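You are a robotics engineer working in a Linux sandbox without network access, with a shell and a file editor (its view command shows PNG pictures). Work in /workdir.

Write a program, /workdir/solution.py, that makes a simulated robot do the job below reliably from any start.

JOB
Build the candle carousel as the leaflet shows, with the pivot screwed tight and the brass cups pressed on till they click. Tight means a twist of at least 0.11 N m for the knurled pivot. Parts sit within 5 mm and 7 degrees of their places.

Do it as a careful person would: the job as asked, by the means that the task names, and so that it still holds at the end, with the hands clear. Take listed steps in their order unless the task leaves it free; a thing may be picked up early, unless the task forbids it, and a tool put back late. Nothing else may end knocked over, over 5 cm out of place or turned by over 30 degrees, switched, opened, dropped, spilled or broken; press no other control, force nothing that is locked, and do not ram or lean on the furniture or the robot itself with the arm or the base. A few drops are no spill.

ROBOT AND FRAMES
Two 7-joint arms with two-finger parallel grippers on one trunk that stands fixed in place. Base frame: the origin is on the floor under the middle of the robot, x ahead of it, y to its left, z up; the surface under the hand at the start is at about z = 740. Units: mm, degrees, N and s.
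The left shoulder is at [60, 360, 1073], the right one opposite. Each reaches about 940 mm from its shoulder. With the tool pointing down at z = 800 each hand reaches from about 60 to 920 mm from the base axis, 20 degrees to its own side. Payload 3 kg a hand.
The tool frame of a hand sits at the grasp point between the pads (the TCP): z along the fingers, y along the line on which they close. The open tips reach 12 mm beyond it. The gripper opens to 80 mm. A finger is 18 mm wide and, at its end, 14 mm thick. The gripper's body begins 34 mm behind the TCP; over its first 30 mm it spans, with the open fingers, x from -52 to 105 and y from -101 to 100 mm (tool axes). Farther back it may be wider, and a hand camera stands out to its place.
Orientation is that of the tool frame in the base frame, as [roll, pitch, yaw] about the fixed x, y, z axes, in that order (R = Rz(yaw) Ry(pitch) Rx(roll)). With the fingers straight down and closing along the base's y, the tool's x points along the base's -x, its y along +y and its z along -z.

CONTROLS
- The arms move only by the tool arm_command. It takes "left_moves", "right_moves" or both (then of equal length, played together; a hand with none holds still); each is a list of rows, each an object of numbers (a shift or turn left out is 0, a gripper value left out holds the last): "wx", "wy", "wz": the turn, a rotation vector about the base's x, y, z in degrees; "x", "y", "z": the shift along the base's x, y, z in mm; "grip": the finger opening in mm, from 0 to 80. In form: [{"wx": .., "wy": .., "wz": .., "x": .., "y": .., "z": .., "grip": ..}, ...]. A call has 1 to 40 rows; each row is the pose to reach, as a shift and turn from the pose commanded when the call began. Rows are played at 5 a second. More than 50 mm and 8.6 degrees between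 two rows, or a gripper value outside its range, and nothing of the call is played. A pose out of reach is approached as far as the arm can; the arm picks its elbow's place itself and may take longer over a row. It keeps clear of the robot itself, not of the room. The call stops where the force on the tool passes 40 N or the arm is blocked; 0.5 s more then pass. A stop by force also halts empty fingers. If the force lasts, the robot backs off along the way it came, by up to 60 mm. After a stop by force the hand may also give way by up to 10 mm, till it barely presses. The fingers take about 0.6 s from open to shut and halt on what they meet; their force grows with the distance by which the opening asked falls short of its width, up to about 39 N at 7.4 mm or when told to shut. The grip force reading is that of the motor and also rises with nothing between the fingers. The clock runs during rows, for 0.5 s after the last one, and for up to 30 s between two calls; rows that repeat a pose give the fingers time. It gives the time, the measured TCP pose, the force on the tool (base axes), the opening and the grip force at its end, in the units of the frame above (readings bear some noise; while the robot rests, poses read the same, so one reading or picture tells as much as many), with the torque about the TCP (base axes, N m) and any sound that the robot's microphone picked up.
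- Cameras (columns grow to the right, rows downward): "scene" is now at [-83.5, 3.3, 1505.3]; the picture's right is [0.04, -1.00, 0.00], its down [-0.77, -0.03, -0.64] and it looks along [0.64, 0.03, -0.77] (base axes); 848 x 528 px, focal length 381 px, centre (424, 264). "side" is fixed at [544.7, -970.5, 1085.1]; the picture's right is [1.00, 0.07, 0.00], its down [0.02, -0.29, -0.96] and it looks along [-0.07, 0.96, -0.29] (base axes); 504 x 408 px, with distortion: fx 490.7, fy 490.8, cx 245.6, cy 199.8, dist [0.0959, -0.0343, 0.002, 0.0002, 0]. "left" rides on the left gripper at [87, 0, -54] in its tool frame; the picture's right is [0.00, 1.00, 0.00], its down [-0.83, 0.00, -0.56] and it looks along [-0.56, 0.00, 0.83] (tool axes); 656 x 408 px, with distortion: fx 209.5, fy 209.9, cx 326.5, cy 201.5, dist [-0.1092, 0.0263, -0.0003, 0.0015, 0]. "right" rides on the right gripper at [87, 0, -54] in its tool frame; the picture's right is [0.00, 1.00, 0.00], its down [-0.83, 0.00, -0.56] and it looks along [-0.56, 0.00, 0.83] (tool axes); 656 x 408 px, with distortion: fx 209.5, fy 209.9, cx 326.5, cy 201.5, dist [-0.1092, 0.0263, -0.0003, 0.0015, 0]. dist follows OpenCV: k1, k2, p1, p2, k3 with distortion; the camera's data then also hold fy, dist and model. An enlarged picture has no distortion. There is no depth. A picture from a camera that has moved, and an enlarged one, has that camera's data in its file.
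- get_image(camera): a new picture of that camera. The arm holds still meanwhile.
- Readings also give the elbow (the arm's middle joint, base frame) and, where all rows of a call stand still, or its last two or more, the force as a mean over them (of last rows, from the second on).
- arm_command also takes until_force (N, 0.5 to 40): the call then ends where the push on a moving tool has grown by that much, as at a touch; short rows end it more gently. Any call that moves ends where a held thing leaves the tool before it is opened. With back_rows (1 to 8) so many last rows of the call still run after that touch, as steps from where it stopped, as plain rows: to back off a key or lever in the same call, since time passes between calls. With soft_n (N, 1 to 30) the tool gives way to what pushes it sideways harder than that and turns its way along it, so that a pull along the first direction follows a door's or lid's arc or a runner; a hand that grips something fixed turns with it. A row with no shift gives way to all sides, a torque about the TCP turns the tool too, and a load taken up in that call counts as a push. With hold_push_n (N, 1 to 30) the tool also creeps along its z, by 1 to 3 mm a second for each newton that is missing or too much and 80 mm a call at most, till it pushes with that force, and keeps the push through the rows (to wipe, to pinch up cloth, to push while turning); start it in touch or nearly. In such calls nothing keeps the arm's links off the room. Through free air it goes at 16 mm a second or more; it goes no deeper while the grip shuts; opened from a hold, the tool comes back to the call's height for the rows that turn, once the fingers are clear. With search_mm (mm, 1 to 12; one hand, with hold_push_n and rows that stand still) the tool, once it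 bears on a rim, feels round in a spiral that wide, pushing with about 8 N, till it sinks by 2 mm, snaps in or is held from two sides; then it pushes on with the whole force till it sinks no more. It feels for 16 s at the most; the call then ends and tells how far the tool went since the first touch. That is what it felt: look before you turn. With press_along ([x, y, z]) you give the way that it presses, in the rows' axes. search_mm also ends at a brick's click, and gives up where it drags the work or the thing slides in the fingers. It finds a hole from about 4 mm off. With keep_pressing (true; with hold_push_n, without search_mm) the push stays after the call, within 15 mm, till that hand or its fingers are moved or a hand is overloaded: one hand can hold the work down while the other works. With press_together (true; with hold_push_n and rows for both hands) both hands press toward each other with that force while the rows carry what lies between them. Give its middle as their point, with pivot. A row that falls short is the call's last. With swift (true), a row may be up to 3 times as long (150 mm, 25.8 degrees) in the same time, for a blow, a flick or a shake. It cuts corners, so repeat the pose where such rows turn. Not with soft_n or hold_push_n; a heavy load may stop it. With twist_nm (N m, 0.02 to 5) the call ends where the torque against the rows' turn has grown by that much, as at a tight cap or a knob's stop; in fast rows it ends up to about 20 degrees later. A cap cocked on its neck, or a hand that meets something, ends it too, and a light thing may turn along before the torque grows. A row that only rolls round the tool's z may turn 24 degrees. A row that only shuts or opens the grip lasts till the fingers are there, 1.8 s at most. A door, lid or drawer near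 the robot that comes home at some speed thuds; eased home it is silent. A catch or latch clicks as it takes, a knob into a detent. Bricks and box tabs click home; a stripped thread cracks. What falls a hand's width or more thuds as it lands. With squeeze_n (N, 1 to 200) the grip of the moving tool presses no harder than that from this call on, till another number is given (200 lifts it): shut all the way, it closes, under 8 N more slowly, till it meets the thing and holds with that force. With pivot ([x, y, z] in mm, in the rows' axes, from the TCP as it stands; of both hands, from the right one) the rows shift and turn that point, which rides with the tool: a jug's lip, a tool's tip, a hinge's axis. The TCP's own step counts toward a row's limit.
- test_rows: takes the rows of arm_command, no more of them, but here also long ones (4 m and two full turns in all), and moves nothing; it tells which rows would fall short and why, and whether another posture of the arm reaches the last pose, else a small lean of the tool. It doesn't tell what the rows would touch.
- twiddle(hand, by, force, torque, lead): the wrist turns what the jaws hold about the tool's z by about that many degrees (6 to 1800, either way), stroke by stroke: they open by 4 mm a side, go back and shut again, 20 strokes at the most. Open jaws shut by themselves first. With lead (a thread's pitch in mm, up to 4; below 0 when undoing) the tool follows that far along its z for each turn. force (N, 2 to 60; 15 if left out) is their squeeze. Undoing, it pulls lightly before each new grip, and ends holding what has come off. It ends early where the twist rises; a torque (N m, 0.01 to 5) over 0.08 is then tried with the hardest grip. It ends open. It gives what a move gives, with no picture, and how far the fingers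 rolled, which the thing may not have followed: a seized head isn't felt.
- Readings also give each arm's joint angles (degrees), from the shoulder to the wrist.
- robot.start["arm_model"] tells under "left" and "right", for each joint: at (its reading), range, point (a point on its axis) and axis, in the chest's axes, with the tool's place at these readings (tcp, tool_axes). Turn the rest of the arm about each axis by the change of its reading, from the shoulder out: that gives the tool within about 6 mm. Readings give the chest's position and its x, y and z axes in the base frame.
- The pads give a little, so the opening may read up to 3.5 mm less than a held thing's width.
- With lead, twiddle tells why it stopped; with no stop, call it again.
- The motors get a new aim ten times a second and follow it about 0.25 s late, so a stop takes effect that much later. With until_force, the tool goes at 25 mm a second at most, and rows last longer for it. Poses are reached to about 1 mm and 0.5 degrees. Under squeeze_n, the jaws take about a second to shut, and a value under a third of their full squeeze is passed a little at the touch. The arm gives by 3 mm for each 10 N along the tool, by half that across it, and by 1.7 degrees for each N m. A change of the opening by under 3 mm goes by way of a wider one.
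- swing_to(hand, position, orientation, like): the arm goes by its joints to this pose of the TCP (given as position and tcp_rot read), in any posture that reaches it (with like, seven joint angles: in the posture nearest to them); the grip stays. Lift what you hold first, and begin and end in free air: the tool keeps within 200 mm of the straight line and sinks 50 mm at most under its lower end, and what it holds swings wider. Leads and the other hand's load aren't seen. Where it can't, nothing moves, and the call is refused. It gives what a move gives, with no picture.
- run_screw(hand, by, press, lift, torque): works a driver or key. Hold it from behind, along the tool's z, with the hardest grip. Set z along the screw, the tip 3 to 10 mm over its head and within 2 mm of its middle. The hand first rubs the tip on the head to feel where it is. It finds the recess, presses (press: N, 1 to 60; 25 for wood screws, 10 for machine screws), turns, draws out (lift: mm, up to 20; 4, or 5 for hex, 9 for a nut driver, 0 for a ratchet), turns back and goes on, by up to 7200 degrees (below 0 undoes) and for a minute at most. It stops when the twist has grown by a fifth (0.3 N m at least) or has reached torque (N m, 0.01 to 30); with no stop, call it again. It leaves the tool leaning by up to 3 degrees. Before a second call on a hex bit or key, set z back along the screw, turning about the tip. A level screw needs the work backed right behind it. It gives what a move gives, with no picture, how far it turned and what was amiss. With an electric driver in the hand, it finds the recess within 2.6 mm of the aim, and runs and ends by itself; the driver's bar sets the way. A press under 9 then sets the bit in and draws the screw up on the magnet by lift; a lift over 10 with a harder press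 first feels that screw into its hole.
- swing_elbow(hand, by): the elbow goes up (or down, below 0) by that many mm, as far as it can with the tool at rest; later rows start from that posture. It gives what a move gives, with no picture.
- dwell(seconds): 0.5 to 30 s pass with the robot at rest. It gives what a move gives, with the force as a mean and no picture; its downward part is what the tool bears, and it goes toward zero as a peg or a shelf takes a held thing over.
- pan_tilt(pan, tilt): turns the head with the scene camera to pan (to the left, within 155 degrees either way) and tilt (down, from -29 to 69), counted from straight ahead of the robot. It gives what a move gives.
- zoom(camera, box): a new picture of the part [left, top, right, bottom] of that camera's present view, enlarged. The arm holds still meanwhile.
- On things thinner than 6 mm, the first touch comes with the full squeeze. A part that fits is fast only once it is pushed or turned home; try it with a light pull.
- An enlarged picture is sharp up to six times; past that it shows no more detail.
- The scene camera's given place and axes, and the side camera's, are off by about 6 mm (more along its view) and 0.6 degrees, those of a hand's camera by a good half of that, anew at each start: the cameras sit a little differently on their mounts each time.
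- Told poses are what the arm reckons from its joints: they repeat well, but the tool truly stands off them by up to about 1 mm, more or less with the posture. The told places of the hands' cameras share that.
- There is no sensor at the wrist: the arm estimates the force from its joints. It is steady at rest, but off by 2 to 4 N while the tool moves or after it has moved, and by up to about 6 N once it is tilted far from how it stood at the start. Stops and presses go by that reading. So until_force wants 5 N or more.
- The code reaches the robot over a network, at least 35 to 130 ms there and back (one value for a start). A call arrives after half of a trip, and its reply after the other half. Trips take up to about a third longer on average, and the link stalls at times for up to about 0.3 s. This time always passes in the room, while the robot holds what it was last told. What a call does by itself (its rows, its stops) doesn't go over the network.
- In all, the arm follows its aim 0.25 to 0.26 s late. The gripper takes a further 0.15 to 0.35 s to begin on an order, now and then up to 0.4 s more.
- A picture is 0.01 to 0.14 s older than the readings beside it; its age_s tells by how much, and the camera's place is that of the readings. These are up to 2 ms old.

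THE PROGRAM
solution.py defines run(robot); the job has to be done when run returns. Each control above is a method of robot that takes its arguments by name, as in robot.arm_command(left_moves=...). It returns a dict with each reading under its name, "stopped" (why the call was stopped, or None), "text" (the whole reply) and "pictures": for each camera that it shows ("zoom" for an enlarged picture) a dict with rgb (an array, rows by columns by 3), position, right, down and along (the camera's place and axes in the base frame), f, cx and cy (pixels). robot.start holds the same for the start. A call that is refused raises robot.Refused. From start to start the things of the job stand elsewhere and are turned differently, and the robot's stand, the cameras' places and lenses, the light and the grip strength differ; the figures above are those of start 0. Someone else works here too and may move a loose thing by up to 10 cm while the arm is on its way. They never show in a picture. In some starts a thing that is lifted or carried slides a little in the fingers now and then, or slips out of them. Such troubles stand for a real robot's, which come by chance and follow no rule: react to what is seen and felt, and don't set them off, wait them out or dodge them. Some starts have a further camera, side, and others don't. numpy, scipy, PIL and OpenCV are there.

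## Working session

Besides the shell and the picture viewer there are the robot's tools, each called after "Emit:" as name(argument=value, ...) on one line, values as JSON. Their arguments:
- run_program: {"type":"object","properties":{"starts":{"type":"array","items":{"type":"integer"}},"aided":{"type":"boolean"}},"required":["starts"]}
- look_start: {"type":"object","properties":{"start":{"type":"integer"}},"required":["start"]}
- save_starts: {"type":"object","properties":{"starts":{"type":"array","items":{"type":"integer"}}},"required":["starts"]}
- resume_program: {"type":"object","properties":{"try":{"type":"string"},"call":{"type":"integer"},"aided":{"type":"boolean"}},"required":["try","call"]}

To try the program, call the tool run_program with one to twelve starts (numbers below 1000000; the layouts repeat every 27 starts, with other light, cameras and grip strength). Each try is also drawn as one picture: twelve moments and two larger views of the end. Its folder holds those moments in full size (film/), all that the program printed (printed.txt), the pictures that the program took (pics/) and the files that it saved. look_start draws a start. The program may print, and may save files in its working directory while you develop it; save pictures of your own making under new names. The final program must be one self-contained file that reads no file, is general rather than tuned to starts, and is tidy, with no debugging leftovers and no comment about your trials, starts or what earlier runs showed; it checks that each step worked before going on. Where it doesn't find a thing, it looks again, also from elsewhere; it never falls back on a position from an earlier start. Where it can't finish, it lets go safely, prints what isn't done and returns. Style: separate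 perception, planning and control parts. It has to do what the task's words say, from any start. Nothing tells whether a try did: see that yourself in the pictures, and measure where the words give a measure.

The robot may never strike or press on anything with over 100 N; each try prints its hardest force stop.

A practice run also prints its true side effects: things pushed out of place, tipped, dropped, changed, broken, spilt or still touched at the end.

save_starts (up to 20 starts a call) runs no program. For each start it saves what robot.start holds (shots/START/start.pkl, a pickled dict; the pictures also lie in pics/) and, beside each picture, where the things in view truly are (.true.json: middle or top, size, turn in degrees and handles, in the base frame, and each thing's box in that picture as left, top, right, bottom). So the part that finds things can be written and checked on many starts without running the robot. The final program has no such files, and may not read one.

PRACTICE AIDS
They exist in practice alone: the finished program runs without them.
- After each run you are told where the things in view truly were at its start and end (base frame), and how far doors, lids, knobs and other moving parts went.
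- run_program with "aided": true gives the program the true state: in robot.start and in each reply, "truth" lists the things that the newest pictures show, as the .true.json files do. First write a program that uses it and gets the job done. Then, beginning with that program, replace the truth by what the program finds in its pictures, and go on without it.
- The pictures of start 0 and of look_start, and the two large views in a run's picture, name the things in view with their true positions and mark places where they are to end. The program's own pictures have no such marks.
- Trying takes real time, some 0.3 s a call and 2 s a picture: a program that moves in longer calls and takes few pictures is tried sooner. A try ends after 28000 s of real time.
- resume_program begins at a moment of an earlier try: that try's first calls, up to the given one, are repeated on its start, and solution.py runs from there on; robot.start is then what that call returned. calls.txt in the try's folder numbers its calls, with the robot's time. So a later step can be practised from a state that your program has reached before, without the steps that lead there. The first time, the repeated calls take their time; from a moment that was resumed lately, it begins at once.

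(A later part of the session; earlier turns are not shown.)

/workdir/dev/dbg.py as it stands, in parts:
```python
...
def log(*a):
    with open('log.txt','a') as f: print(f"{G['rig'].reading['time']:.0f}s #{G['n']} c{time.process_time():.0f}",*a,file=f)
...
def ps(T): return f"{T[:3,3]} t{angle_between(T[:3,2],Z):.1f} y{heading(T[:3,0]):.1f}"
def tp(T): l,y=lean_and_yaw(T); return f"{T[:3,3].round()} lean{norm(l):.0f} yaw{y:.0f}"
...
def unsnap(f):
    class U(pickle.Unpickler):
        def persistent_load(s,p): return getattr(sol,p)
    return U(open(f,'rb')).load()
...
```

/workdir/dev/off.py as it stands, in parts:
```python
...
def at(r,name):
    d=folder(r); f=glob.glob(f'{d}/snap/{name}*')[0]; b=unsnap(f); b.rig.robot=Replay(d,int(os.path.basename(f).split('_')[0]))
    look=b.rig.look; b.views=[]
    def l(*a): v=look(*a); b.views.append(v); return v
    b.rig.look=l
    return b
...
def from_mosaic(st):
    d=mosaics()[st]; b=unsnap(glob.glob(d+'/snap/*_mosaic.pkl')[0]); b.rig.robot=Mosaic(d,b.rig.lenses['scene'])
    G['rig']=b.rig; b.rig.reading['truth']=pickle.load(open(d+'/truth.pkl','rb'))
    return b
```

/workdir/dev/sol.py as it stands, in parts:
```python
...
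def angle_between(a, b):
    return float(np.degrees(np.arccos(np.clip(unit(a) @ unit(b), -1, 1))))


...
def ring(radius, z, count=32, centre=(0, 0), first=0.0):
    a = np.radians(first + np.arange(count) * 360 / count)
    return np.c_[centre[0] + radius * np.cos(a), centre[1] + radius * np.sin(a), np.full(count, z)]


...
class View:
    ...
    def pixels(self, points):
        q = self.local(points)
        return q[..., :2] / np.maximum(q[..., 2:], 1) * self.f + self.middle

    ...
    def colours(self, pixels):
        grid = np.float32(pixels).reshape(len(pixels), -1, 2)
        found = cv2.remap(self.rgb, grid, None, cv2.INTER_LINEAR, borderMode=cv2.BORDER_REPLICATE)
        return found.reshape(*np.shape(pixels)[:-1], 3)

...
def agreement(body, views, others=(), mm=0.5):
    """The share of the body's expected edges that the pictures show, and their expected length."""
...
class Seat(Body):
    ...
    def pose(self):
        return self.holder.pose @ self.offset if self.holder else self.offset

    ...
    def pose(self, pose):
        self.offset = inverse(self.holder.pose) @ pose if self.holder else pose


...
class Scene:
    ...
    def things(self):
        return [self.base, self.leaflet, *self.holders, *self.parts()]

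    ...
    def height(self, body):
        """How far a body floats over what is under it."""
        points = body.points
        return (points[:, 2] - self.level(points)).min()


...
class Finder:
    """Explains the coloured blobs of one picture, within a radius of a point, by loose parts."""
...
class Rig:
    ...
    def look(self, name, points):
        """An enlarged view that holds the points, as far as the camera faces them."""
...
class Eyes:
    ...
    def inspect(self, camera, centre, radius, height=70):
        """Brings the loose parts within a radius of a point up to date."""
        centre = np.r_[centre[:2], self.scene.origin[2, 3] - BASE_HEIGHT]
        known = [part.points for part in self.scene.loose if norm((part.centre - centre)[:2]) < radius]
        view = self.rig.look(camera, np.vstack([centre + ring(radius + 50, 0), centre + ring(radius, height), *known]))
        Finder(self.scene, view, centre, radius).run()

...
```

View /workdir/v/b.png

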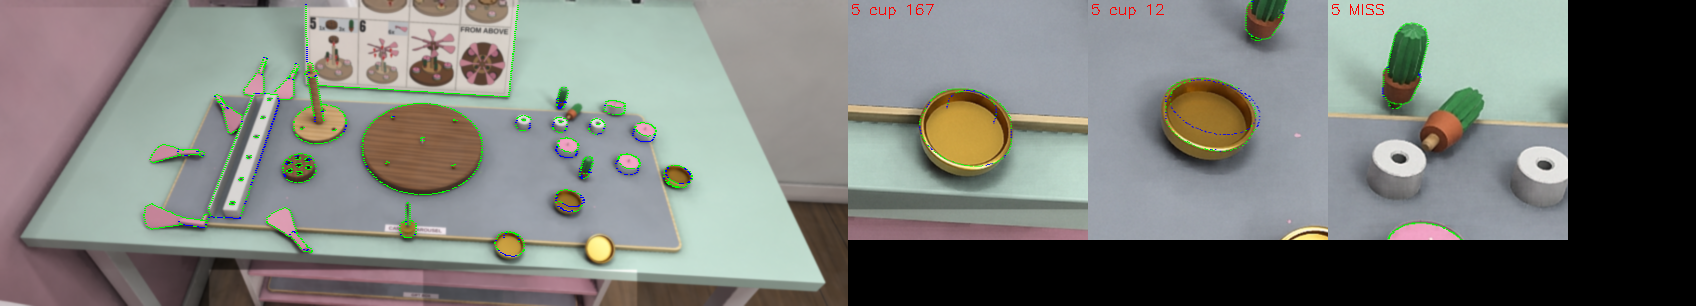

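Emit:
run_program(starts=[27,2,3,7,11,15,18,19,20,23], aided=true)

```text
start 27: the program ran to its end; ended at 32 s after 36 calls; force stops 0; side effects: none; picture: runs/017_start27/film.png
truly, at the start (base frame, mm): carousel turntable middle [629.0, 271.0, 823.0], turned 89.0 degrees; wooden cactus figure middle [718.0, -319.0, 766.0], turned 122.0 degrees; wooden cactus figure middle [537.0, -305.0, 775.0], turned -7.0 degrees; wooden cactus figure middle [658.0, -150.0, 783.0], turned 128.0 degrees; round pink tealight middle [450.0, -197.0, 757.0], turned -55.0 degrees; round pink tealight middle [680.0, -377.0, 757.0], turned 76.0 degrees; round pink tealight middle [568.0, -262.0, 757.0], turned -89.0 degrees; round pink tealight middle [587.0, -354.0, 757.0], turned -26.0 degrees; vane hub middle [518.0, 240.0, 757.0], turned -90.0 degrees; pink vane middle [418.0, 392.0, 771.0], turned 90.0 degrees; pink vane middle [470.0, 392.0, 771.0], turned 90.0 degrees; pink vane middle [522.0, 392.0, 771.0], turned 90.0 degrees; pink vane middle [574.0, 392.0, 771.0], turned 90.0 degrees; pink vane middle [626.0, 392.0, 771.0], turned 90.0 degrees; pink vane middle [739.0, 360.0, 747.0], turned -109.0 degrees; knurled pivot middle [454.0, 291.0, 788.0], turned 131.0 degrees
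truly, at the end (base frame, mm): carousel turntable middle [629.0, 271.0, 823.0], turned 89.0 degrees; wooden cactus figure middle [718.0, -319.0, 766.0], turned 122.0 degrees; wooden cactus figure middle [537.0, -305.0, 775.0], turned -7.0 degrees; wooden cactus figure middle [658.0, -150.0, 783.0], turned 128.0 degrees; round pink tealight middle [450.0, -197.0, 757.0], turned -55.0 degrees; round pink tealight middle [680.0, -377.0, 757.0], turned 76.0 degrees; round pink tealight middle [568.0, -262.0, 757.0], turned -89.0 degrees; round pink tealight middle [587.0, -354.0, 757.0], turned -26.0 degrees; vane hub middle [518.0, 240.0, 757.0], turned -90.0 degrees; pink vane middle [418.0, 392.0, 771.0], turned 90.0 degrees; pink vane middle [470.0, 392.0, 771.0], turned 90.0 degrees; pink vane middle [522.0, 392.0, 771.0], turned 90.0 degrees; pink vane middle [574.0, 392.0, 771.0], turned 90.0 degrees; pink vane middle [626.0, 392.0, 771.0], turned 90.0 degrees; pink vane middle [739.0, 360.0, 747.0], turned -109.0 degrees; knurled pivot middle [454.0, 291.0, 788.0], turned 131.0 degrees
26 the carousel is built
real 88 cpu 7

start 2: the program ran to its end; ended at 33 s after 33 calls; force stops 0; side effects: none; picture: runs/017_start2/film.png
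truly, at the start (base frame, mm): carousel turntable middle [733.0, 190.0, 823.0], turned -90.0 degrees; wooden cactus figure middle [615.0, -480.0, 749.0], turned 2.0 degrees; wooden cactus figure middle [500.0, -361.0, 775.0], turned -74.0 degrees; wooden cactus figure middle [595.0, -401.0, 775.0], turned 105.0 degrees; round pink tealight middle [550.0, -454.0, 753.0], turned 133.0 degrees; round pink tealight middle [824.0, -293.0, 752.0], turned 66.0 degrees; round pink tealight middle [495.0, -33.0, 757.0], turned 2.0 degrees; round pink tealight middle [726.0, -389.0, 757.0], turned 114.0 degrees; vane hub middle [618.0, 190.0, 757.0], turned -90.0 degrees; pink vane middle [492.0, 350.0, 754.0], turned -109.0 degrees; pink vane middle [570.0, 342.0, 771.0], turned 90.0 degrees; pink vane middle [622.0, 342.0, 771.0], turned 90.0 degrees; pink vane middle [674.0, 342.0, 771.0], turned 90.0 degrees; pink vane middle [726.0, 342.0, 771.0], turned 90.0 degrees; pink vane middle [778.0, 342.0, 771.0], turned 90.0 degrees; knurled pivot middle [521.0, 225.0, 788.0], turned 121.0 degrees
truly, at the end (base frame, mm): carousel turntable middle [733.0, 190.0, 823.0], turned -90.0 degrees; wooden cactus figure middle [615.0, -480.0, 749.0], turned 2.0 degrees; wooden cactus figure middle [500.0, -361.0, 775.0], turned -74.0 degrees; wooden cactus figure middle [595.0, -401.0, 775.0], turned 105.0 degrees; round pink tealight middle [550.0, -454.0, 753.0], turned 133.0 degrees; round pink tealight middle [824.0, -293.0, 752.0], turned 66.0 degrees; round pink tealight middle [495.0, -33.0, 757.0], turned 2.0 degrees; round pink tealight middle [726.0, -389.0, 757.0], turned 114.0 degrees; vane hub middle [618.0, 190.0, 757.0], turned -90.0 degrees; pink vane middle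 [492.0, 350.0, 754.0], turned -109.0 degrees; pink vane middle [570.0, 342.0, 771.0], turned 90.0 degrees; pink vane middle [622.0, 342.0, 771.0], turned 90.0 degrees; pink vane middle [674.0, 342.0, 771.0], turned 90.0 degrees; pink vane middle [726.0, 342.0, 771.0], turned 90.0 degrees; pink vane middle [778.0, 342.0, 771.0], turned 90.0 degrees; knurled pivot middle [521.0, 225.0, 788.0], turned 121.0 degrees
28 the carousel is built
real 74 cpu 6

start 3: the program ran to its end; ended at 32 s after 41 calls; force stops 0; side effects: none; picture: runs/017_start3/film.png
truly, at the start (base frame, mm): carousel turntable middle [533.0, 290.0, 823.0], turned -90.0 degrees; wooden cactus figure middle [570.0, -337.0, 775.0], turned 7.0 degrees; wooden cactus figure middle [660.0, -211.0, 766.0], turned -127.0 degrees; wooden cactus figure middle [263.0, -203.0, 766.0], turned 24.0 degrees; round pink tealight middle [741.0, -231.0, 748.0], turned 94.0 degrees; round pink tealight middle [292.0, -148.0, 757.0], turned 31.0 degrees; round pink tealight middle [284.0, -255.0, 756.0], turned 159.0 degrees; round pink tealight middle [437.0, -259.0, 757.0], turned -44.0 degrees; vane hub middle [418.0, 290.0, 757.0], turned -90.0 degrees; pink vane middle [363.0, 512.0, 751.0], turned -113.0 degrees; pink vane middle [677.0, 364.0, 746.0], turned 9.0 degrees; pink vane middle [422.0, 442.0, 771.0], turned 90.0 degrees; pink vane middle [474.0, 442.0, 771.0], turned 90.0 degrees; pink vane middle [597.0, 445.0, 751.0], turned -20.0 degrees; pink vane middle [326.0, 312.0, 755.0], turned -108.0 degrees; knurled pivot middle [264.0, 25.0, 779.0], turned -114.0 degrees
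truly, at the end (base frame, mm): carousel turntable middle [533.0, 290.0, 823.0], turned -90.0 degrees; wooden cactus figure middle [570.0, -337.0, 775.0], turned 7.0 degrees; wooden cactus figure middle [660.0, -211.0, 766.0], turned -127.0 degrees; wooden cactus figure middle [263.0, -203.0, 766.0], turned 24.0 degrees; round pink tealight middle [741.0, -231.0, 748.0], turned 94.0 degrees; round pink tealight middle [292.0, -148.0, 757.0], turned 31.0 degrees; round pink tealight middle [284.0, -255.0, 756.0], turned 159.0 degrees; round pink tealight middle [437.0, -259.0, 757.0], turned -44.0 degrees; vane hub middle [418.0, 290.0, 757.0], turned -90.0 degrees; pink vane middle [363.0, 512.0, 751.0], turned -113.0 degrees; pink vane middle [677.0, 364.0, 746.0], turned 9.0 degrees; pink vane middle [422.0, 442.0, 771.0], turned 90.0 degrees; pink vane middle [474.0, 442.0, 771.0], turned 90.0 degrees; pink vane middle [597.0, 445.0, 751.0], turned -20.0 degrees; pink vane middle [326.0, 312.0, 755.0], turned -108.0 degrees; knurled pivot middle [264.0, 25.0, 779.0], turned -114.0 degrees
25 the carousel is built
real 81 cpu 7

start 7: the program ran to its end; ended at 32 s after 33 calls; force stops 0; side effects: none; picture: runs/017_start7/film.png
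truly, at the start (base frame, mm): carousel turntable middle [683.0, 190.0, 823.0], turned -90.0 degrees; wooden cactus figure middle [549.0, -450.0, 766.0], turned -45.0 degrees; wooden cactus figure middle [472.0, -484.0, 749.0], turned -11.0 degrees; wooden cactus figure middle [564.0, -178.0, 775.0], turned -16.0 degrees; round pink tealight middle [639.0, -455.0, 752.0], turned 156.0 degrees; round pink tealight middle [418.0, -348.0, 748.0], turned -13.0 degrees; round pink tealight middle [767.0, -313.0, 754.0], turned 127.0 degrees; round pink tealight middle [765.0, -408.0, 754.0], turned 32.0 degrees; vane hub middle [447.0, -18.0, 757.0], turned -74.0 degrees; pink vane middle [421.0, 411.0, 744.0], turned 43.0 degrees; pink vane middle [478.0, 245.0, 755.0], turned -45.0 degrees; pink vane middle [810.0, 353.0, 746.0], turned 113.0 degrees; pink vane middle [624.0, 342.0, 771.0], turned 90.0 degrees; pink vane middle [585.0, 439.0, 746.0], turned 160.0 degrees; pink vane middle [728.0, 342.0, 771.0], turned 90.0 degrees; knurled pivot middle [420.0, 55.0, 779.0], turned -139.0 degrees
truly, at the end (base frame, mm): carousel turntable middle [683.0, 190.0, 823.0], turned -90.0 degrees; wooden cactus figure middle [549.0, -450.0, 766.0], turned -45.0 degrees; wooden cactus figure middle [472.0, -484.0, 749.0], turned -11.0 degrees; wooden cactus figure middle [564.0, -178.0, 775.0], turned -16.0 degrees; round pink tealight middle [639.0, -455.0, 752.0], turned 156.0 degrees; round pink tealight middle [418.0, -348.0, 748.0], turned -13.0 degrees; round pink tealight middle [767.0, -313.0, 754.0], turned 127.0 degrees; round pink tealight middle [765.0, -408.0, 754.0], turned 32.0 degrees; vane hub middle [447.0, -18.0, 757.0], turned -74.0 degrees; pink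 vane middle [421.0, 411.0, 744.0], turned 43.0 degrees; pink vane middle [478.0, 245.0, 755.0], turned -45.0 degrees; pink vane middle [810.0, 353.0, 746.0], turned 113.0 degrees; pink vane middle [624.0, 342.0, 771.0], turned 90.0 degrees; pink vane middle [585.0, 439.0, 746.0], turned 160.0 degrees; pink vane middle [728.0, 342.0, 771.0], turned 90.0 degrees; knurled pivot middle [420.0, 55.0, 779.0], turned -139.0 degrees
28 the carousel is built
real 80 cpu 7

start 11: the program ran to its end; ended at 32 s after 29 calls; force stops 0; side effects: none; picture: runs/017_start11/film.png
truly, at the start (base frame, mm): carousel turntable middle [633.0, 140.0, 823.0], turned -90.0 degrees; wooden cactus figure middle [478.0, -511.0, 766.0], turned 100.0 degrees; wooden cactus figure middle [448.0, -334.0, 775.0], turned -24.0 degrees; wooden cactus figure middle [617.0, -294.0, 775.0], turned -20.0 degrees; round pink tealight middle [506.0, -313.0, 757.0], turned -177.0 degrees; round pink tealight middle [671.0, -443.0, 757.0], turned 45.0 degrees; round pink tealight middle [389.0, -429.0, 757.0], turned -168.0 degrees; round pink tealight middle [741.0, -344.0, 748.0], turned -6.0 degrees; vane hub middle [518.0, 140.0, 757.0], turned -90.0 degrees; pink vane middle [360.0, 244.0, 748.0], turned 74.0 degrees; pink vane middle [470.0, 292.0, 771.0], turned 90.0 degrees; pink vane middle [522.0, 292.0, 771.0], turned 90.0 degrees; pink vane middle [574.0, 292.0, 771.0], turned 90.0 degrees; pink vane middle [746.0, 331.0, 746.0], turned -87.0 degrees; pink vane middle [678.0, 292.0, 771.0], turned 90.0 degrees; knurled pivot middle [588.0, 430.0, 748.0], turned 155.0 degrees
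truly, at the end (base frame, mm): carousel turntable middle [633.0, 140.0, 823.0], turned -90.0 degrees; wooden cactus figure middle [478.0, -511.0, 766.0], turned 100.0 degrees; wooden cactus figure middle [448.0, -334.0, 775.0], turned -24.0 degrees; wooden cactus figure middle [617.0, -294.0, 775.0], turned -20.0 degrees; round pink tealight middle [506.0, -313.0, 757.0], turned -177.0 degrees; round pink tealight middle [671.0, -443.0, 757.0], turned 45.0 degrees; round pink tealight middle [389.0, -429.0, 757.0], turned -168.0 degrees; round pink tealight middle [741.0, -344.0, 748.0], turned -6.0 degrees; vane hub middle [518.0, 140.0, 757.0], turned -90.0 degrees; pink vane middle [360.0, 244.0, 748.0], turned 74.0 degrees; pink vane middle [470.0, 292.0, 771.0], turned 90.0 degrees; pink vane middle [522.0, 292.0, 771.0], turned 90.0 degrees; pink vane middle [574.0, 292.0, 771.0], turned 90.0 degrees; pink vane middle [746.0, 331.0, 746.0], turned -87.0 degrees; pink vane middle [678.0, 292.0, 771.0], turned 90.0 degrees; knurled pivot middle [588.0, 430.0, 748.0], turned 155.0 degrees
28 the carousel is built
real 59 cpu 6

start 15: the program ran to its end; ended at 29 s after 27 calls; force stops 0; side effects: none; picture: runs/017_start15/film.png
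truly, at the start (base frame, mm): carousel turntable middle [833.0, 90.0, 823.0], turned -90.0 degrees; wooden cactus figure middle [569.0, -420.0, 766.0], turned -177.0 degrees; wooden cactus figure middle [949.0, -468.0, 766.0], turned -98.0 degrees; wooden cactus figure middle [592.0, -385.0, 775.0], turned 103.0 degrees; round pink tealight middle [831.0, -495.0, 757.0], turned -113.0 degrees; round pink tealight middle [732.0, -614.0, 748.0], turned -77.0 degrees; round pink tealight middle [767.0, -426.0, 757.0], turned -88.0 degrees; round pink tealight middle [826.0, -292.0, 757.0], turned -155.0 degrees; vane hub middle [580.0, -115.0, 755.0], turned -32.0 degrees; pink vane middle [618.0, 242.0, 771.0], turned 90.0 degrees; pink vane middle [670.0, 242.0, 771.0], turned 90.0 degrees; pink vane middle [664.0, 344.0, 746.0], turned 4.0 degrees; pink vane middle [774.0, 242.0, 771.0], turned 90.0 degrees; pink vane middle [826.0, 242.0, 771.0], turned 90.0 degrees; pink vane middle [929.0, 317.0, 750.0], turned 172.0 degrees; knurled pivot middle [604.0, 120.0, 788.0], turned 170.0 degrees
truly, at the end (base frame, mm): carousel turntable middle [833.0, 90.0, 823.0], turned -90.0 degrees; wooden cactus figure middle [569.0, -420.0, 766.0], turned -177.0 degrees; wooden cactus figure middle [949.0, -468.0, 766.0], turned -98.0 degrees; wooden cactus figure middle [592.0, -385.0, 775.0], turned 103.0 degrees; round pink tealight middle [831.0, -495.0, 757.0], turned -113.0 degrees; round pink tealight middle [732.0, -614.0, 748.0], turned -77.0 degrees; round pink tealight middle [767.0, -426.0, 757.0], turned -88.0 degrees; round pink tealight middle [826.0, -292.0, 757.0], turned -155.0 degrees; vane hub middle [580.0, -115.0, 755.0], turned -32.0 degrees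; pink vane middle [618.0, 242.0, 771.0], turned 90.0 degrees; pink vane middle [670.0, 242.0, 771.0], turned 90.0 degrees; pink vane middle [664.0, 344.0, 746.0], turned 4.0 degrees; pink vane middle [774.0, 242.0, 771.0], turned 90.0 degrees; pink vane middle [826.0, 242.0, 771.0], turned 90.0 degrees; pink vane middle [929.0, 317.0, 750.0], turned 172.0 degrees; knurled pivot middle [604.0, 120.0, 788.0], turned 170.0 degrees
26 the carousel is built
real 54 cpu 5

start 18: the program ran to its end; ended at 33 s after 29 calls; force stops 0; side effects: none; picture: runs/017_start18/film.png
truly, at the start (base frame, mm): carousel turntable middle [683.0, 190.0, 823.0], turned -90.0 degrees; wooden cactus figure middle [722.0, -325.0, 775.0], turned 166.0 degrees; wooden cactus figure middle [705.0, -235.0, 775.0], turned -6.0 degrees; wooden cactus figure middle [442.0, -460.0, 766.0], turned 170.0 degrees; round pink tealight middle [418.0, -389.0, 748.0], turned -108.0 degrees; round pink tealight middle [772.0, -267.0, 753.0], turned 26.0 degrees; round pink tealight middle [519.0, -255.0, 757.0], turned 97.0 degrees; round pink tealight middle [598.0, -500.0, 748.0], turned 88.0 degrees; vane hub middle [425.0, -20.0, 754.0], turned 43.0 degrees; pink vane middle [468.0, 342.0, 771.0], turned 90.0 degrees; pink vane middle [520.0, 342.0, 771.0], turned 90.0 degrees; pink vane middle [572.0, 342.0, 771.0], turned 90.0 degrees; pink vane middle [556.0, 223.0, 755.0], turned 97.0 degrees; pink vane middle [814.0, 391.0, 746.0], turned 83.0 degrees; pink vane middle [728.0, 342.0, 771.0], turned 90.0 degrees; knurled pivot middle [641.0, 416.0, 788.0], turned -16.0 degrees
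truly, at the end (base frame, mm): carousel turntable middle [683.0, 190.0, 823.0], turned -90.0 degrees; wooden cactus figure middle [722.0, -325.0, 775.0], turned 166.0 degrees; wooden cactus figure middle [705.0, -235.0, 775.0], turned -6.0 degrees; wooden cactus figure middle [442.0, -460.0, 766.0], turned 170.0 degrees; round pink tealight middle [418.0, -389.0, 748.0], turned -108.0 degrees; round pink tealight middle [772.0, -267.0, 753.0], turned 26.0 degrees; round pink tealight middle [519.0, -255.0, 757.0], turned 97.0 degrees; round pink tealight middle [598.0, -500.0, 748.0], turned 88.0 degrees; vane hub middle [425.0, -20.0, 754.0], turned 43.0 degrees; pink vane middle [468.0, 342.0, 771.0], turned 90.0 degrees; pink vane middle [520.0, 342.0, 771.0], turned 90.0 degrees; pink vane middle [572.0, 342.0, 771.0], turned 90.0 degrees; pink vane middle [556.0, 223.0, 755.0], turned 97.0 degrees; pink vane middle [814.0, 391.0, 746.0], turned 83.0 degrees; pink vane middle [728.0, 342.0, 771.0], turned 90.0 degrees; knurled pivot middle [641.0, 416.0, 788.0], turned -16.0 degrees
28 the carousel is built
real 82 cpu 6

start 19: the program ran to its end; ended at 7 s after 6 calls; force stops 0; side effects: none; picture: runs/017_start19/film.png
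truly, at the start (base frame, mm): carousel turntable middle [683.0, 240.0, 823.0], turned -90.0 degrees; wooden cactus figure middle [631.0, -351.0, 775.0], turned 81.0 degrees; wooden cactus figure middle [817.0, -292.0, 749.0], turned -87.0 degrees; wooden cactus figure middle [674.0, -280.0, 775.0], turned -33.0 degrees; round pink tealight middle [450.0, -3.0, 757.0], turned -178.0 degrees; round pink tealight middle [442.0, -218.0, 757.0], turned 93.0 degrees; round pink tealight middle [509.0, -272.0, 757.0], turned -66.0 degrees; round pink tealight middle [648.0, -432.0, 748.0], turned 40.0 degrees; vane hub middle [445.0, 153.0, 757.0], turned -7.0 degrees; pink vane middle [454.0, 373.0, 769.0], turned -99.0 degrees; pink vane middle [520.0, 392.0, 771.0], turned 90.0 degrees; pink vane middle [572.0, 392.0, 771.0], turned 90.0 degrees; pink vane middle [624.0, 392.0, 771.0], turned 90.0 degrees; pink vane middle [804.0, 321.0, 746.0], turned 94.0 degrees; pink vane middle [800.0, 439.0, 751.0], turned 155.0 degrees; knurled pivot middle [480.0, 259.0, 788.0], turned 93.0 degrees
truly, at the end (base frame, mm): carousel turntable middle [683.0, 240.0, 823.0], turned -90.0 degrees; wooden cactus figure middle [631.0, -351.0, 775.0], turned 81.0 degrees; wooden cactus figure middle [817.0, -292.0, 749.0], turned -87.0 degrees; wooden cactus figure middle [674.0, -280.0, 775.0], turned -33.0 degrees; round pink tealight middle [450.0, -3.0, 757.0], turned -178.0 degrees; round pink tealight middle [442.0, -218.0, 757.0], turned 93.0 degrees; round pink tealight middle [509.0, -272.0, 757.0], turned -66.0 degrees; round pink tealight middle [648.0, -432.0, 748.0], turned 40.0 degrees; vane hub middle [445.0, 153.0, 757.0], turned -7.0 degrees; pink vane middle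 [454.0, 373.0, 769.0], turned -99.0 degrees; pink vane middle [520.0, 392.0, 771.0], turned 90.0 degrees; pink vane middle [572.0, 392.0, 771.0], turned 90.0 degrees; pink vane middle [624.0, 392.0, 771.0], turned 90.0 degrees; pink vane middle [804.0, 321.0, 746.0], turned 94.0 degrees; pink vane middle [800.0, 439.0, 751.0], turned 155.0 degrees; knurled pivot middle [480.0, 259.0, 788.0], turned 93.0 degrees
7 trying again: the left hand has no free way
7 trying again: the left hand has no free way
7 trying again: the left hand has no free way
7 trying again: the left hand has no free way
7 giving up: the left hand has no free way
7 the carousel is built
real 14 cpu 2

start 20: the program ran to its end; ended at 33 s after 33 calls; force stops 0; side effects: none; picture: runs/017_start20/film.png
truly, at the start (base frame, mm): carousel turntable middle [695.0, 217.0, 823.0], turned 1.0 degrees; wooden cactus figure middle [575.0, -299.0, 775.0], turned -48.0 degrees; wooden cactus figure middle [632.0, -494.0, 766.0], turned 47.0 degrees; wooden cactus figure middle [561.0, -244.0, 775.0], turned -141.0 degrees; round pink tealight middle [469.0, -290.0, 752.0], turned 177.0 degrees; round pink tealight middle [711.0, -496.0, 748.0], turned -88.0 degrees; round pink tealight middle [532.0, -453.0, 753.0], turned -40.0 degrees; round pink tealight middle [816.0, -354.0, 754.0], turned -151.0 degrees; vane hub middle [594.0, 193.0, 757.0], turned 180.0 degrees; pink vane middle [518.0, 342.0, 771.0], turned 90.0 degrees; pink vane middle [570.0, 342.0, 771.0], turned 90.0 degrees; pink vane middle [622.0, 342.0, 771.0], turned 90.0 degrees; pink vane middle [762.0, 415.0, 751.0], turned 128.0 degrees; pink vane middle [493.0, 193.0, 752.0], turned 122.0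 degrees; pink vane middle [883.0, 346.0, 746.0], turned -21.0 degrees; knurled pivot middle [856.0, 240.0, 769.0], turned 91.0 degrees
truly, at the end (base frame, mm): carousel turntable middle [695.0, 217.0, 823.0], turned 1.0 degrees; wooden cactus figure middle [575.0, -299.0, 775.0], turned -48.0 degrees; wooden cactus figure middle [632.0, -494.0, 766.0], turned 47.0 degrees; wooden cactus figure middle [561.0, -244.0, 775.0], turned -141.0 degrees; round pink tealight middle [469.0, -290.0, 752.0], turned 177.0 degrees; round pink tealight middle [711.0, -496.0, 748.0], turned -88.0 degrees; round pink tealight middle [532.0, -453.0, 753.0], turned -40.0 degrees; round pink tealight middle [816.0, -354.0, 754.0], turned -151.0 degrees; vane hub middle [594.0, 193.0, 757.0], turned 180.0 degrees; pink vane middle [518.0, 342.0, 771.0], turned 90.0 degrees; pink vane middle [570.0, 342.0, 771.0], turned 90.0 degrees; pink vane middle [622.0, 342.0, 771.0], turned 90.0 degrees; pink vane middle [762.0, 415.0, 751.0], turned 128.0 degrees; pink vane middle [493.0, 193.0, 752.0], turned 122.0 degrees; pink vane middle [883.0, 346.0, 746.0], turned -21.0 degrees; knurled pivot middle [856.0, 240.0, 769.0], turned 91.0 degrees
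28 the carousel is built
real 83 cpu 7

start 23: the program ran to its end; ended at 31 s after 33 calls; force stops 0; side effects: none; picture: runs/017_start23/film.png
truly, at the start (base frame, mm): carousel turntable middle [633.0, 190.0, 823.0], turned -90.0 degrees; wooden cactus figure middle [527.0, -201.0, 775.0], turned 33.0 degrees; wooden cactus figure middle [606.0, -491.0, 749.0], turned -172.0 degrees; wooden cactus figure middle [416.0, -405.0, 775.0], turned -167.0 degrees; round pink tealight middle [805.0, -327.0, 748.0], turned -38.0 degrees; round pink tealight middle [400.0, -103.0, 757.0], turned -38.0 degrees; round pink tealight middle [500.0, -501.0, 748.0], turned -42.0 degrees; round pink tealight middle [611.0, -269.0, 757.0], turned -157.0 degrees; vane hub middle [383.0, 96.0, 756.0], turned 80.0 degrees; pink vane middle [376.0, 372.0, 752.0], turned 77.0 degrees; pink vane middle [470.0, 342.0, 771.0], turned 90.0 degrees; pink vane middle [522.0, 342.0, 771.0], turned 90.0 degrees; pink vane middle [574.0, 342.0, 771.0], turned 90.0 degrees; pink vane middle [626.0, 342.0, 771.0], turned 90.0 degrees; pink vane middle [739.0, 395.0, 746.0], turned 55.0 degrees; knurled pivot middle [546.0, 255.0, 788.0], turned -140.0 degrees
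truly, at the end (base frame, mm): carousel turntable middle [633.0, 190.0, 823.0], turned -90.0 degrees; wooden cactus figure middle [527.0, -201.0, 775.0], turned 33.0 degrees; wooden cactus figure middle [606.0, -491.0, 749.0], turned -172.0 degrees; wooden cactus figure middle [416.0, -405.0, 775.0], turned -167.0 degrees; round pink tealight middle [805.0, -327.0, 748.0], turned -38.0 degrees; round pink tealight middle [400.0, -103.0, 757.0], turned -38.0 degrees; round pink tealight middle [500.0, -501.0, 748.0], turned -42.0 degrees; round pink tealight middle [611.0, -269.0, 757.0], turned -157.0 degrees; vane hub middle [383.0, 96.0, 756.0], turned 80.0 degrees; pink vane middle [376.0, 372.0, 752.0], turned 77.0 degrees; pink vane middle [470.0, 342.0, 771.0], turned 90.0 degrees; pink vane middle [522.0, 342.0, 771.0], turned 90.0 degrees; pink vane middle [574.0, 342.0, 771.0], turned 90.0 degrees; pink vane middle [626.0, 342.0, 771.0], turned 90.0 degrees; pink vane middle [739.0, 395.0, 746.0], turned 55.0 degrees; knurled pivot middle [546.0, 255.0, 788.0], turned -140.0 degrees
26 the carousel is built
real 72 cpu 7
```

```bash
cd /workdir/dev; grep -h -E "leaflet" ../runs/017_*/log.txt | cut -c12-130; python - <<'E'
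from off import *
b=at(17,'x') if 0 else unsnap(glob.glob('/workdir/runs/017_start19/snap/*end*')[0])
print(ps(b.scene.base.pose),[tp(a.aim) for a in b.arms],[a.joints for a in b.arms])
E
python sv.py
```

```text
leaflet [202.4  48.7 -27. ] t0.0 y-11.4 0.60 head [0.7 0.9 8.4] [0.2 0.2 0.1]
leaflet [108.  147.5 -27. ] t0.0 y20.6 0.53 head [-6.7 -9.  -0.9] [ 0.2 -0.2 -0.5]
leaflet [215.  -25.4 -27. ] t0.0 y8.0 0.58 head [ -7.8   2.9 -11.2] [-0.2  0.3  0.2]
leaflet [202.6 -22.6 -27. ] t0.0 y12.0 0.61 head [ 4.5  2.4 -2.8] [-0.1 -0.6 -0.1]
leaflet [193.8  75.3 -27. ] t0.0 y1.3 0.55 head [-8.3  6.9 -2.8] [ 0.5  0.2 -0. ]
leaflet [185.5  40.8 -27. ] t0.0 y8.3 0.57 head [-2.3  2.5  8.9] [-0.1  0.2 -0.3]
leaflet [216.7  15.5 -27. ] t0.0 y-12.0 0.58 head [ 2.  -6.2 10.4] [-0.4  0.  -0.1]
leaflet [157.7 -45.8 -27. ] t0.0 y-1.2 0.64 head [ 4.2 -4.8  8.4] [ 0.2 -0.5 -0.1]
leaflet [185.5   5.8 -27. ] t0.0 y6.8 0.56 head [  6.5   8.1 -10.4] [ 0.5 -0.2 -0.1]
[623.5  53.2 752.2] t0.8 y28.0 ['[ 380.  360. 1243.] lean0 yaw-0', '[ 380. -360. 1243.] lean0 yaw-0'] [array([  2.7, -42.1,  -1.7, 131.4,  -1.3,  90.8,   1.5]), array([  9.7, -42.7,  -6.4, 131.5,  -4.2,  90.8,   4.9])]
2: 16s {} cup83 pivot[511. 221. 791.] t14 d12 t0
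3: 20s {} cup12 cup12
5: 19s {'cup': 1, 'cactus': 1} cup167 cup12
7: 18s {'tealight': 1} cup78 pivot[406.  53. 780.] t22 d14 t0 vane[415. 407. 750.] t44 d9 t43
11: 14s {} cup27 cup164 cup164
15: 22s {'hub': 1, 'cup': 1} pivot[614. 123. 779.] t0 d14 t0 cactus[ 606. -392.  761.] t86 d21 t0 cactus[ 563. -415.  774.] t2 d11 t0 vane[635. 248. 756.] t1 d24 t3 vane[680. 246. 764.] t2 d13 t3 vane[786. 246. 764.] t2 d15 t3 vane[840. 246. 763.] t3 d16 t3 tealight[ 841. -500.  749.] t1 d13 t0
18: 21s {'hub': 1} cup21 cup74 cactus[ 736. -332.  761.] t79 d21 t12 vane[554. 225. 760.] t151 d6 t31
20: 18s {'pivot': 1, 'tealight': 1} cup14 cup36
23: 18s {'hub': 1} cup164 cup89 cup12 cup78
27: 12s {} cup17 cup12 cup8 pivot[445. 286. 790.] t15 d11 t0
```

View /workdir/v/a.png

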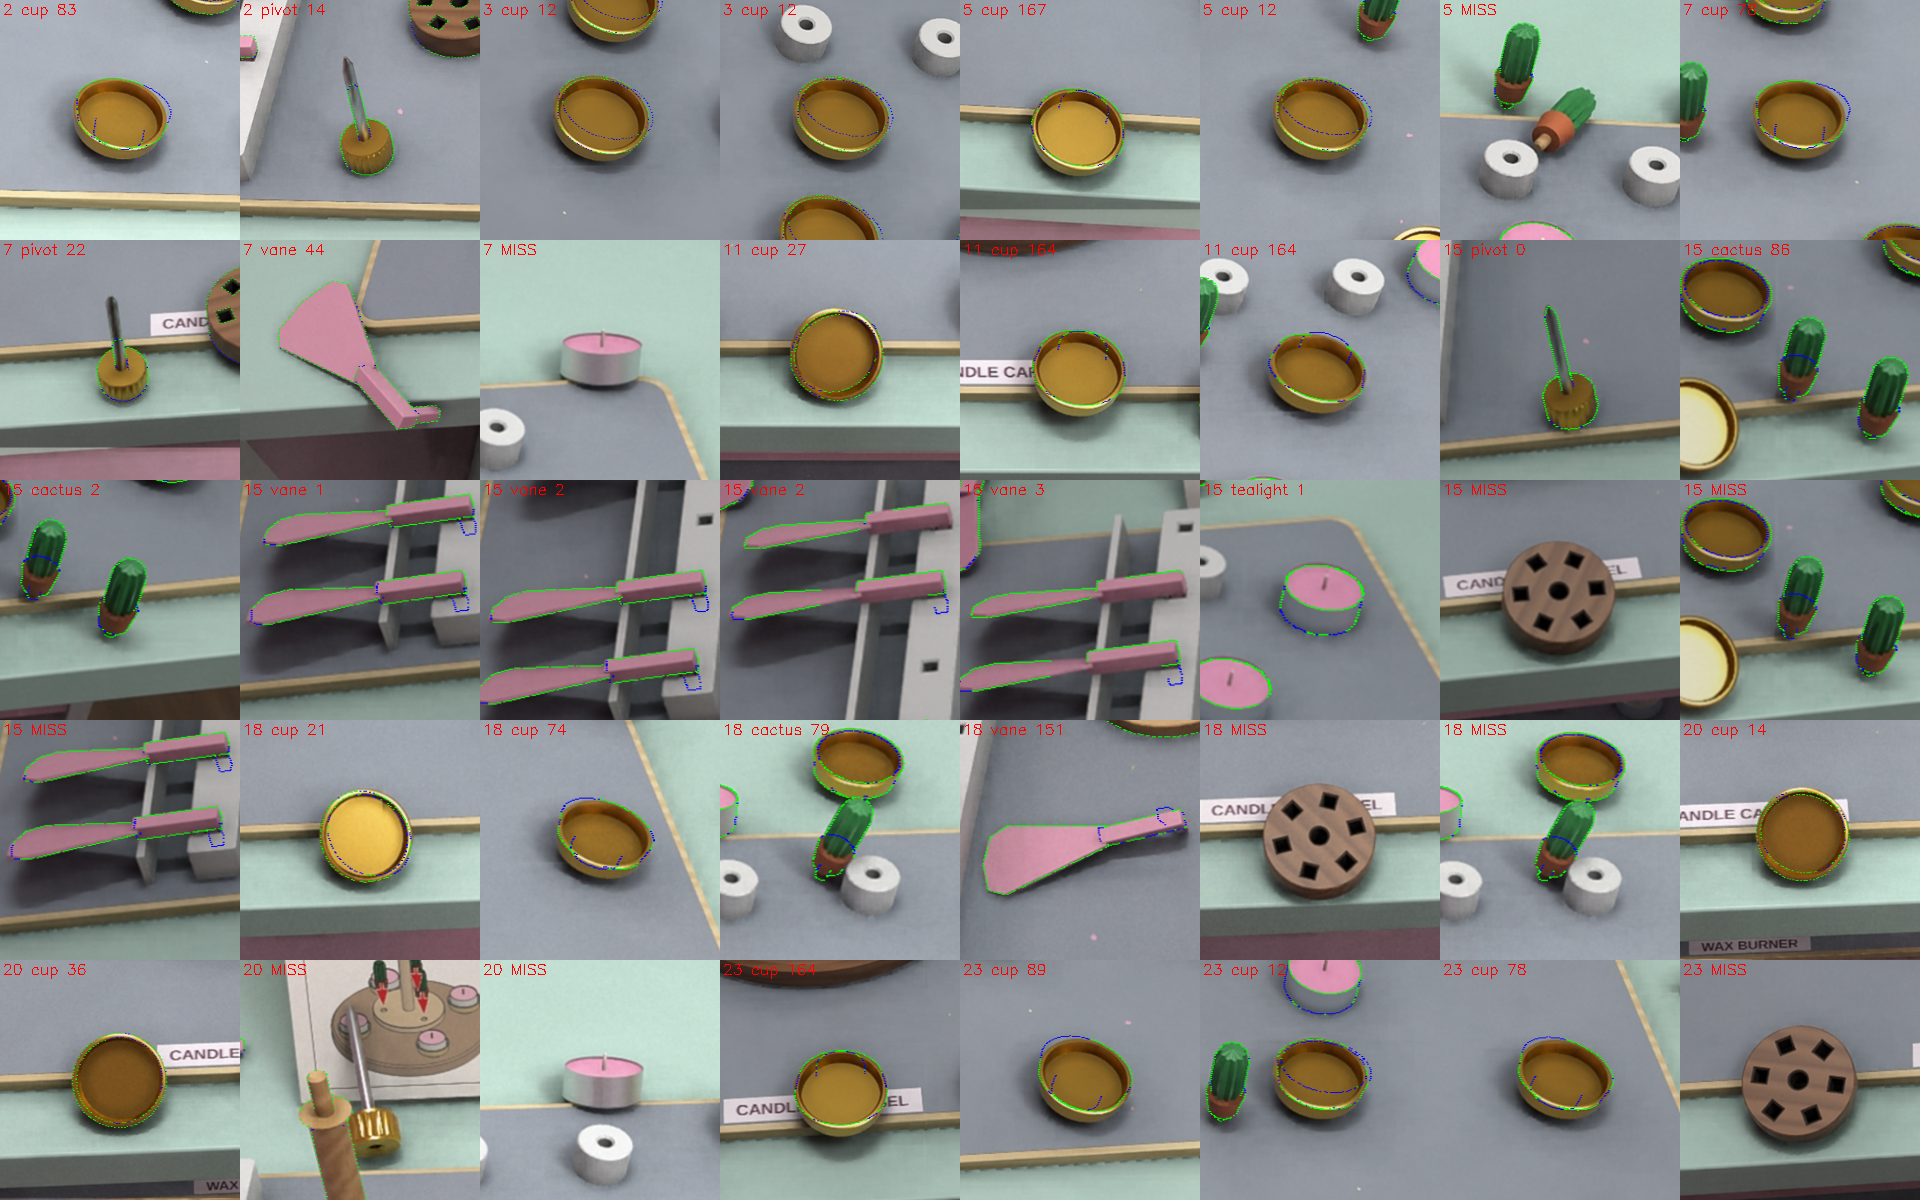

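```bash
cd /workdir/dev; grep -h cal ../runs/017_*/log.txt | cut -c12-130 | awk -F'[][]' '{print $1,$6,$7}' | paste - -; cat > t10.py <<'E'
from off import *
def trace(st,p,colour=None,radius=60,h=70):
    b=from_mosaic(st); ev=Finder.evidence
    def e(s,body,least):
        r=ev(s,body,least)
        if norm((body.centre-p)[:2])<45 and body.shape.colour==colour: print('  ',body.shape.name,body.centre,f't{angle_between(body.pose[:3,2],Z):.0f} h{s.scene.height(body):.1f}','%.2f %.0f'%agreement(body,[s.view],s.scene.things()),f'ev {r:.1f}')
        return r
    Finder.evidence=e; b.eyes.inspect('scene',np.array(p),radius,h); Finder.evidence=ev; return b
if __name__=='__main__':
    print('pivot'); trace(2,(521,225,757),'brass')
    print('cactus'); trace(5,(744,-250,757),'green')
    print('cup'); b=trace(27,(570,-190,757),'brass')
    v=b.rig.look('scene',np.array([570,-190,760])+ring(40,0)); c=v.pixels(np.array([578,-192,760.]))
    L=np.log(v.colours(c+np.outer(np.arange(-60,70,3),[0,1]))+6); print((100*np.c_[L[:,0]-L[:,1],L[:,1]-L[:,2],L.max(1)].T).astype(int))
E
python t10.py
```

```text
cal left  582.8 -59.5 767.7  t0.0 y0.2 	cal right  583.  -60.5 767.   t0.0 y0.1 
cal left   783.4 -109.7  766.6  t0.0 y-21.2 	cal right   784.2 -109.3  767.7  t0.0 y-20.0 
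cal left  632.8  -8.6 767.3  t0.0 y0.5 	cal right  632.  -10.  767.6  t0.0 y-0.2 
cal left  683.5  -9.6 767.1  t0.0 y0.1 	cal right  683.5  -9.7 767.5  t0.0 y0.2 
cal left  683.7 -10.  767.5  t0.0 y0.4 	cal right  683.7  -9.1 767.1  t0.0 y-0.5 
cal left  582.5 -10.2 766.8  t0.0 y0.2 	cal right  581.9  -9.3 767.   t0.0 y0.1 
cal left  583.6  41.1 767.4  t0.0 y0.1 	cal right  583.7  39.8 767.   t0.0 y0.0 
cal left  484.   90.3 767.2  t0.0 y0.4 	cal right  483.5  91.9 767.3  t0.0 y0.6 
cal left  633.2  -8.8 767.   t0.0 y0.3 	cal right  632.1  -9.9 767.   t0.0 y0.1 
pivot
   cup [511.  220.3 770.1] t71 h0.1 0.27 148 ev 0.0
   cup [511.5 221.7 771.6] t82 h0.2 0.28 126 ev 0.0
   pivot [492.4 241.3 771.3] t76 h0.0 0.30 193 ev 0.0
   pivot [512.9 250.3 760.6] t108 h-1.6 0.35 179 ev 0.0
   pivot [511.2 193.5 772.9] t73 h0.3 0.26 192 ev 0.0
   pivot [542.7 203.3 760.6] t94 h-0.2 0.24 197 ev 0.0
   pivot [493.9 239.5 759.3] t96 h-0.3 0.29 202 ev 0.0
   pivot [493.1 242.1 772.9] t73 h0.2 0.33 195 ev 0.0
   pivot [493.3 238.  757.8] t100 h-0.2 0.25 202 ev 0.0
   pivot [511.2 195.4 760. ] t95 h-0.1 0.21 202 ev 0.0
   pivot [527.1 198.  762.1] t110 h-1.4 0.39 189 ev 0.0
   pivot [507.7 248.9 761.9] t111 h-1.9 0.42 186 ev 0.0
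   pivot [489.  230.5 758. ] t100 h-0.1 0.21 199 ev 0.0
   pivot [513.7 194.3 763.8] t88 h-0.1 0.20 200 ev 0.0
   pivot [514.8 250.8 780.9] t57 h-0.1 0.19 201 ev 0.0
   pivot [545.5 234.1 770.9] t75 h-0.6 0.59 191 ev 1.6
   pivot [540.8 244.4 766.5] t83 h-0.3 0.20 185 ev 0.0
   pivot [530.3 199.6 780.6] t57 h-0.3 0.22 203 ev 0.0
   pivot [508.1 248.6 780.3] t58 h-0.1 0.17 198 ev 0.0
   pivot [543.9 237.4 770. ] t77 h-0.5 0.34 189 ev 0.0
   pivot [510.7 220.9 791.1] t14 h0.8 0.93 141 ev 3.7
   pivot [510.  220.7 791.3] t15 h1.0 0.93 140 ev 3.7
   pivot [510.8 221.  791.1] t14 h0.8 0.91 142 ev 3.5
   pivot [502.4 217.8 789. ] t32 h-0.1 0.61 110 ev 1.3
cactus
   cactus [ 774.  -229.7  765.1] t0 h-0.4 0.93 122 ev 4.8
   cactus [ 774.2 -229.8  764.9] t0 h-0.6 0.95 121 ev 5.0
   cactus [ 774.  -229.7  765.1] t0 h-0.4 0.93 124 ev 4.9
   cactus [ 774.  -229.7  765.1] t0 h-0.4 0.94 122 ev 4.8
   cactus [ 774.  -229.7  765.1] t0 h-0.4 0.93 123 ev 4.8
   cactus [ 746.9 -257.   765.7] t48 h-0.3 0.35 116 ev 0.0
   cactus [ 746.  -256.9  766. ] t47 h-0.2 0.35 117 ev 0.0
   cactus [ 746.2 -257.2  766. ] t48 h-0.1 0.37 116 ev 0.0
cup
   cup [ 581.3 -195.8  759.6] t12 h-0.7 0.52 259 ev 1.7
   cup [ 581.4 -195.8  759.5] t12 h-0.8 0.50 259 ev 0.0
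   cup [ 578.6 -193.1  762.1] t20 h0.5 0.41 252 ev 0.0
   cup [ 581.  -196.   760.8] t15 h0.1 0.43 254 ev 0.0
   cup [ 572.  -191.   770.2] t82 h-0.5 0.53 172 ev 1.5
   cup [ 572.1 -191.   770.2] t82 h-0.5 0.53 169 ev 1.5
   pivot [ 585.3 -205.1  788.2] t1 h0.1 0.21 171 ev 0.0
   pivot [ 605.5 -198.2  758.4] t109 h-3.7 0.32 145 ev 0.0
   pivot [ 551.6 -209.8  771. ] t76 h0.2 0.25 165 ev 0.0
   pivot [ 613.1 -185.2  756. ] t106 h-4.6 0.28 143 ev 0.0
   pivot [ 559.9 -171.1  769.8] t77 h0.1 0.22 160 ev 0.0
   pivot [ 611.  -205.6  758.4] t99 h0.3 0.27 154 ev 0.0
   pivot [ 601.  -204.9  761.4] t107 h-0.1 0.29 150 ev 0.0
   pivot [ 603.  -197.9  760.8] t109 h-1.6 0.32 143 ev 0.0
   pivot [ 588.6 -225.9  761.3] t108 h-0.7 0.29 162 ev 0.0
   pivot [ 607.2 -210.8  759. ] t102 h0.3 0.28 145 ev 0.0
   pivot [ 559.6 -184.1  778.3] t62 h0.3 0.33 146 ev 0.0
   pivot [ 554.4 -202.4  780.3] t58 h0.2 0.36 122 ev 0.0
   pivot [ 562.1 -175.1  780.7] t57 h0.2 0.36 117 ev 0.0
   pivot [ 564.1 -179.6  776.9] t65 h0.3 0.25 164 ev 0.0
   pivot [ 552.8 -197.7  777.2] t63 h0.0 0.29 128 ev 0.0
   pivot [ 554.8 -214.5  772.3] t73 h0.0 0.19 170 ev 0.0
   pivot [ 582.  -196.6  789.9] t16 h0.1 0.27 161 ev 0.0
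   pivot [ 580.6 -197.3  789.9] t15 h0.1 0.28 159 ev 0.0
   pivot [ 582.  -196.6  789.9] t16 h0.1 0.27 161 ev 0.0
   pivot [ 582.  -196.6  789.8] t16 h0.0 0.28 162 ev 0.0
   pivot [ 582.  -196.6  789.9] t16 h0.1 0.28 161 ev 0.0
   pivot [ 569.7 -209.5  789.7] t23 h0.1 0.29 147 ev 0.0
[[ -3  -2  17  37  48  53  53  49  33  31  32  30  32  30  30  29  29  28  28  28  27  27  27  26  27  27  27  28   8  17  21  20  21  16   1  -2  -2  -2  -2  -3  -3  -3  -2  -3]
 [ -4  -4  39  93 110 137 173 166  96  99  97  93  94  93  92  92  93  89  89  89  88  89  88  88  88  86  88  92  30  51  73  71  70  44  -4  -4  -4  -5  -5  -5  -5  -4  -5  -4]
 [500 498 484 482 466 460 455 450 471 476 485 490 494 495 495 496 495 496 496 496 496 496 495 494 492 492 490 488 537 498 469 467 466 441 361 383 416 439 472 488 492 494 495 495]]
```

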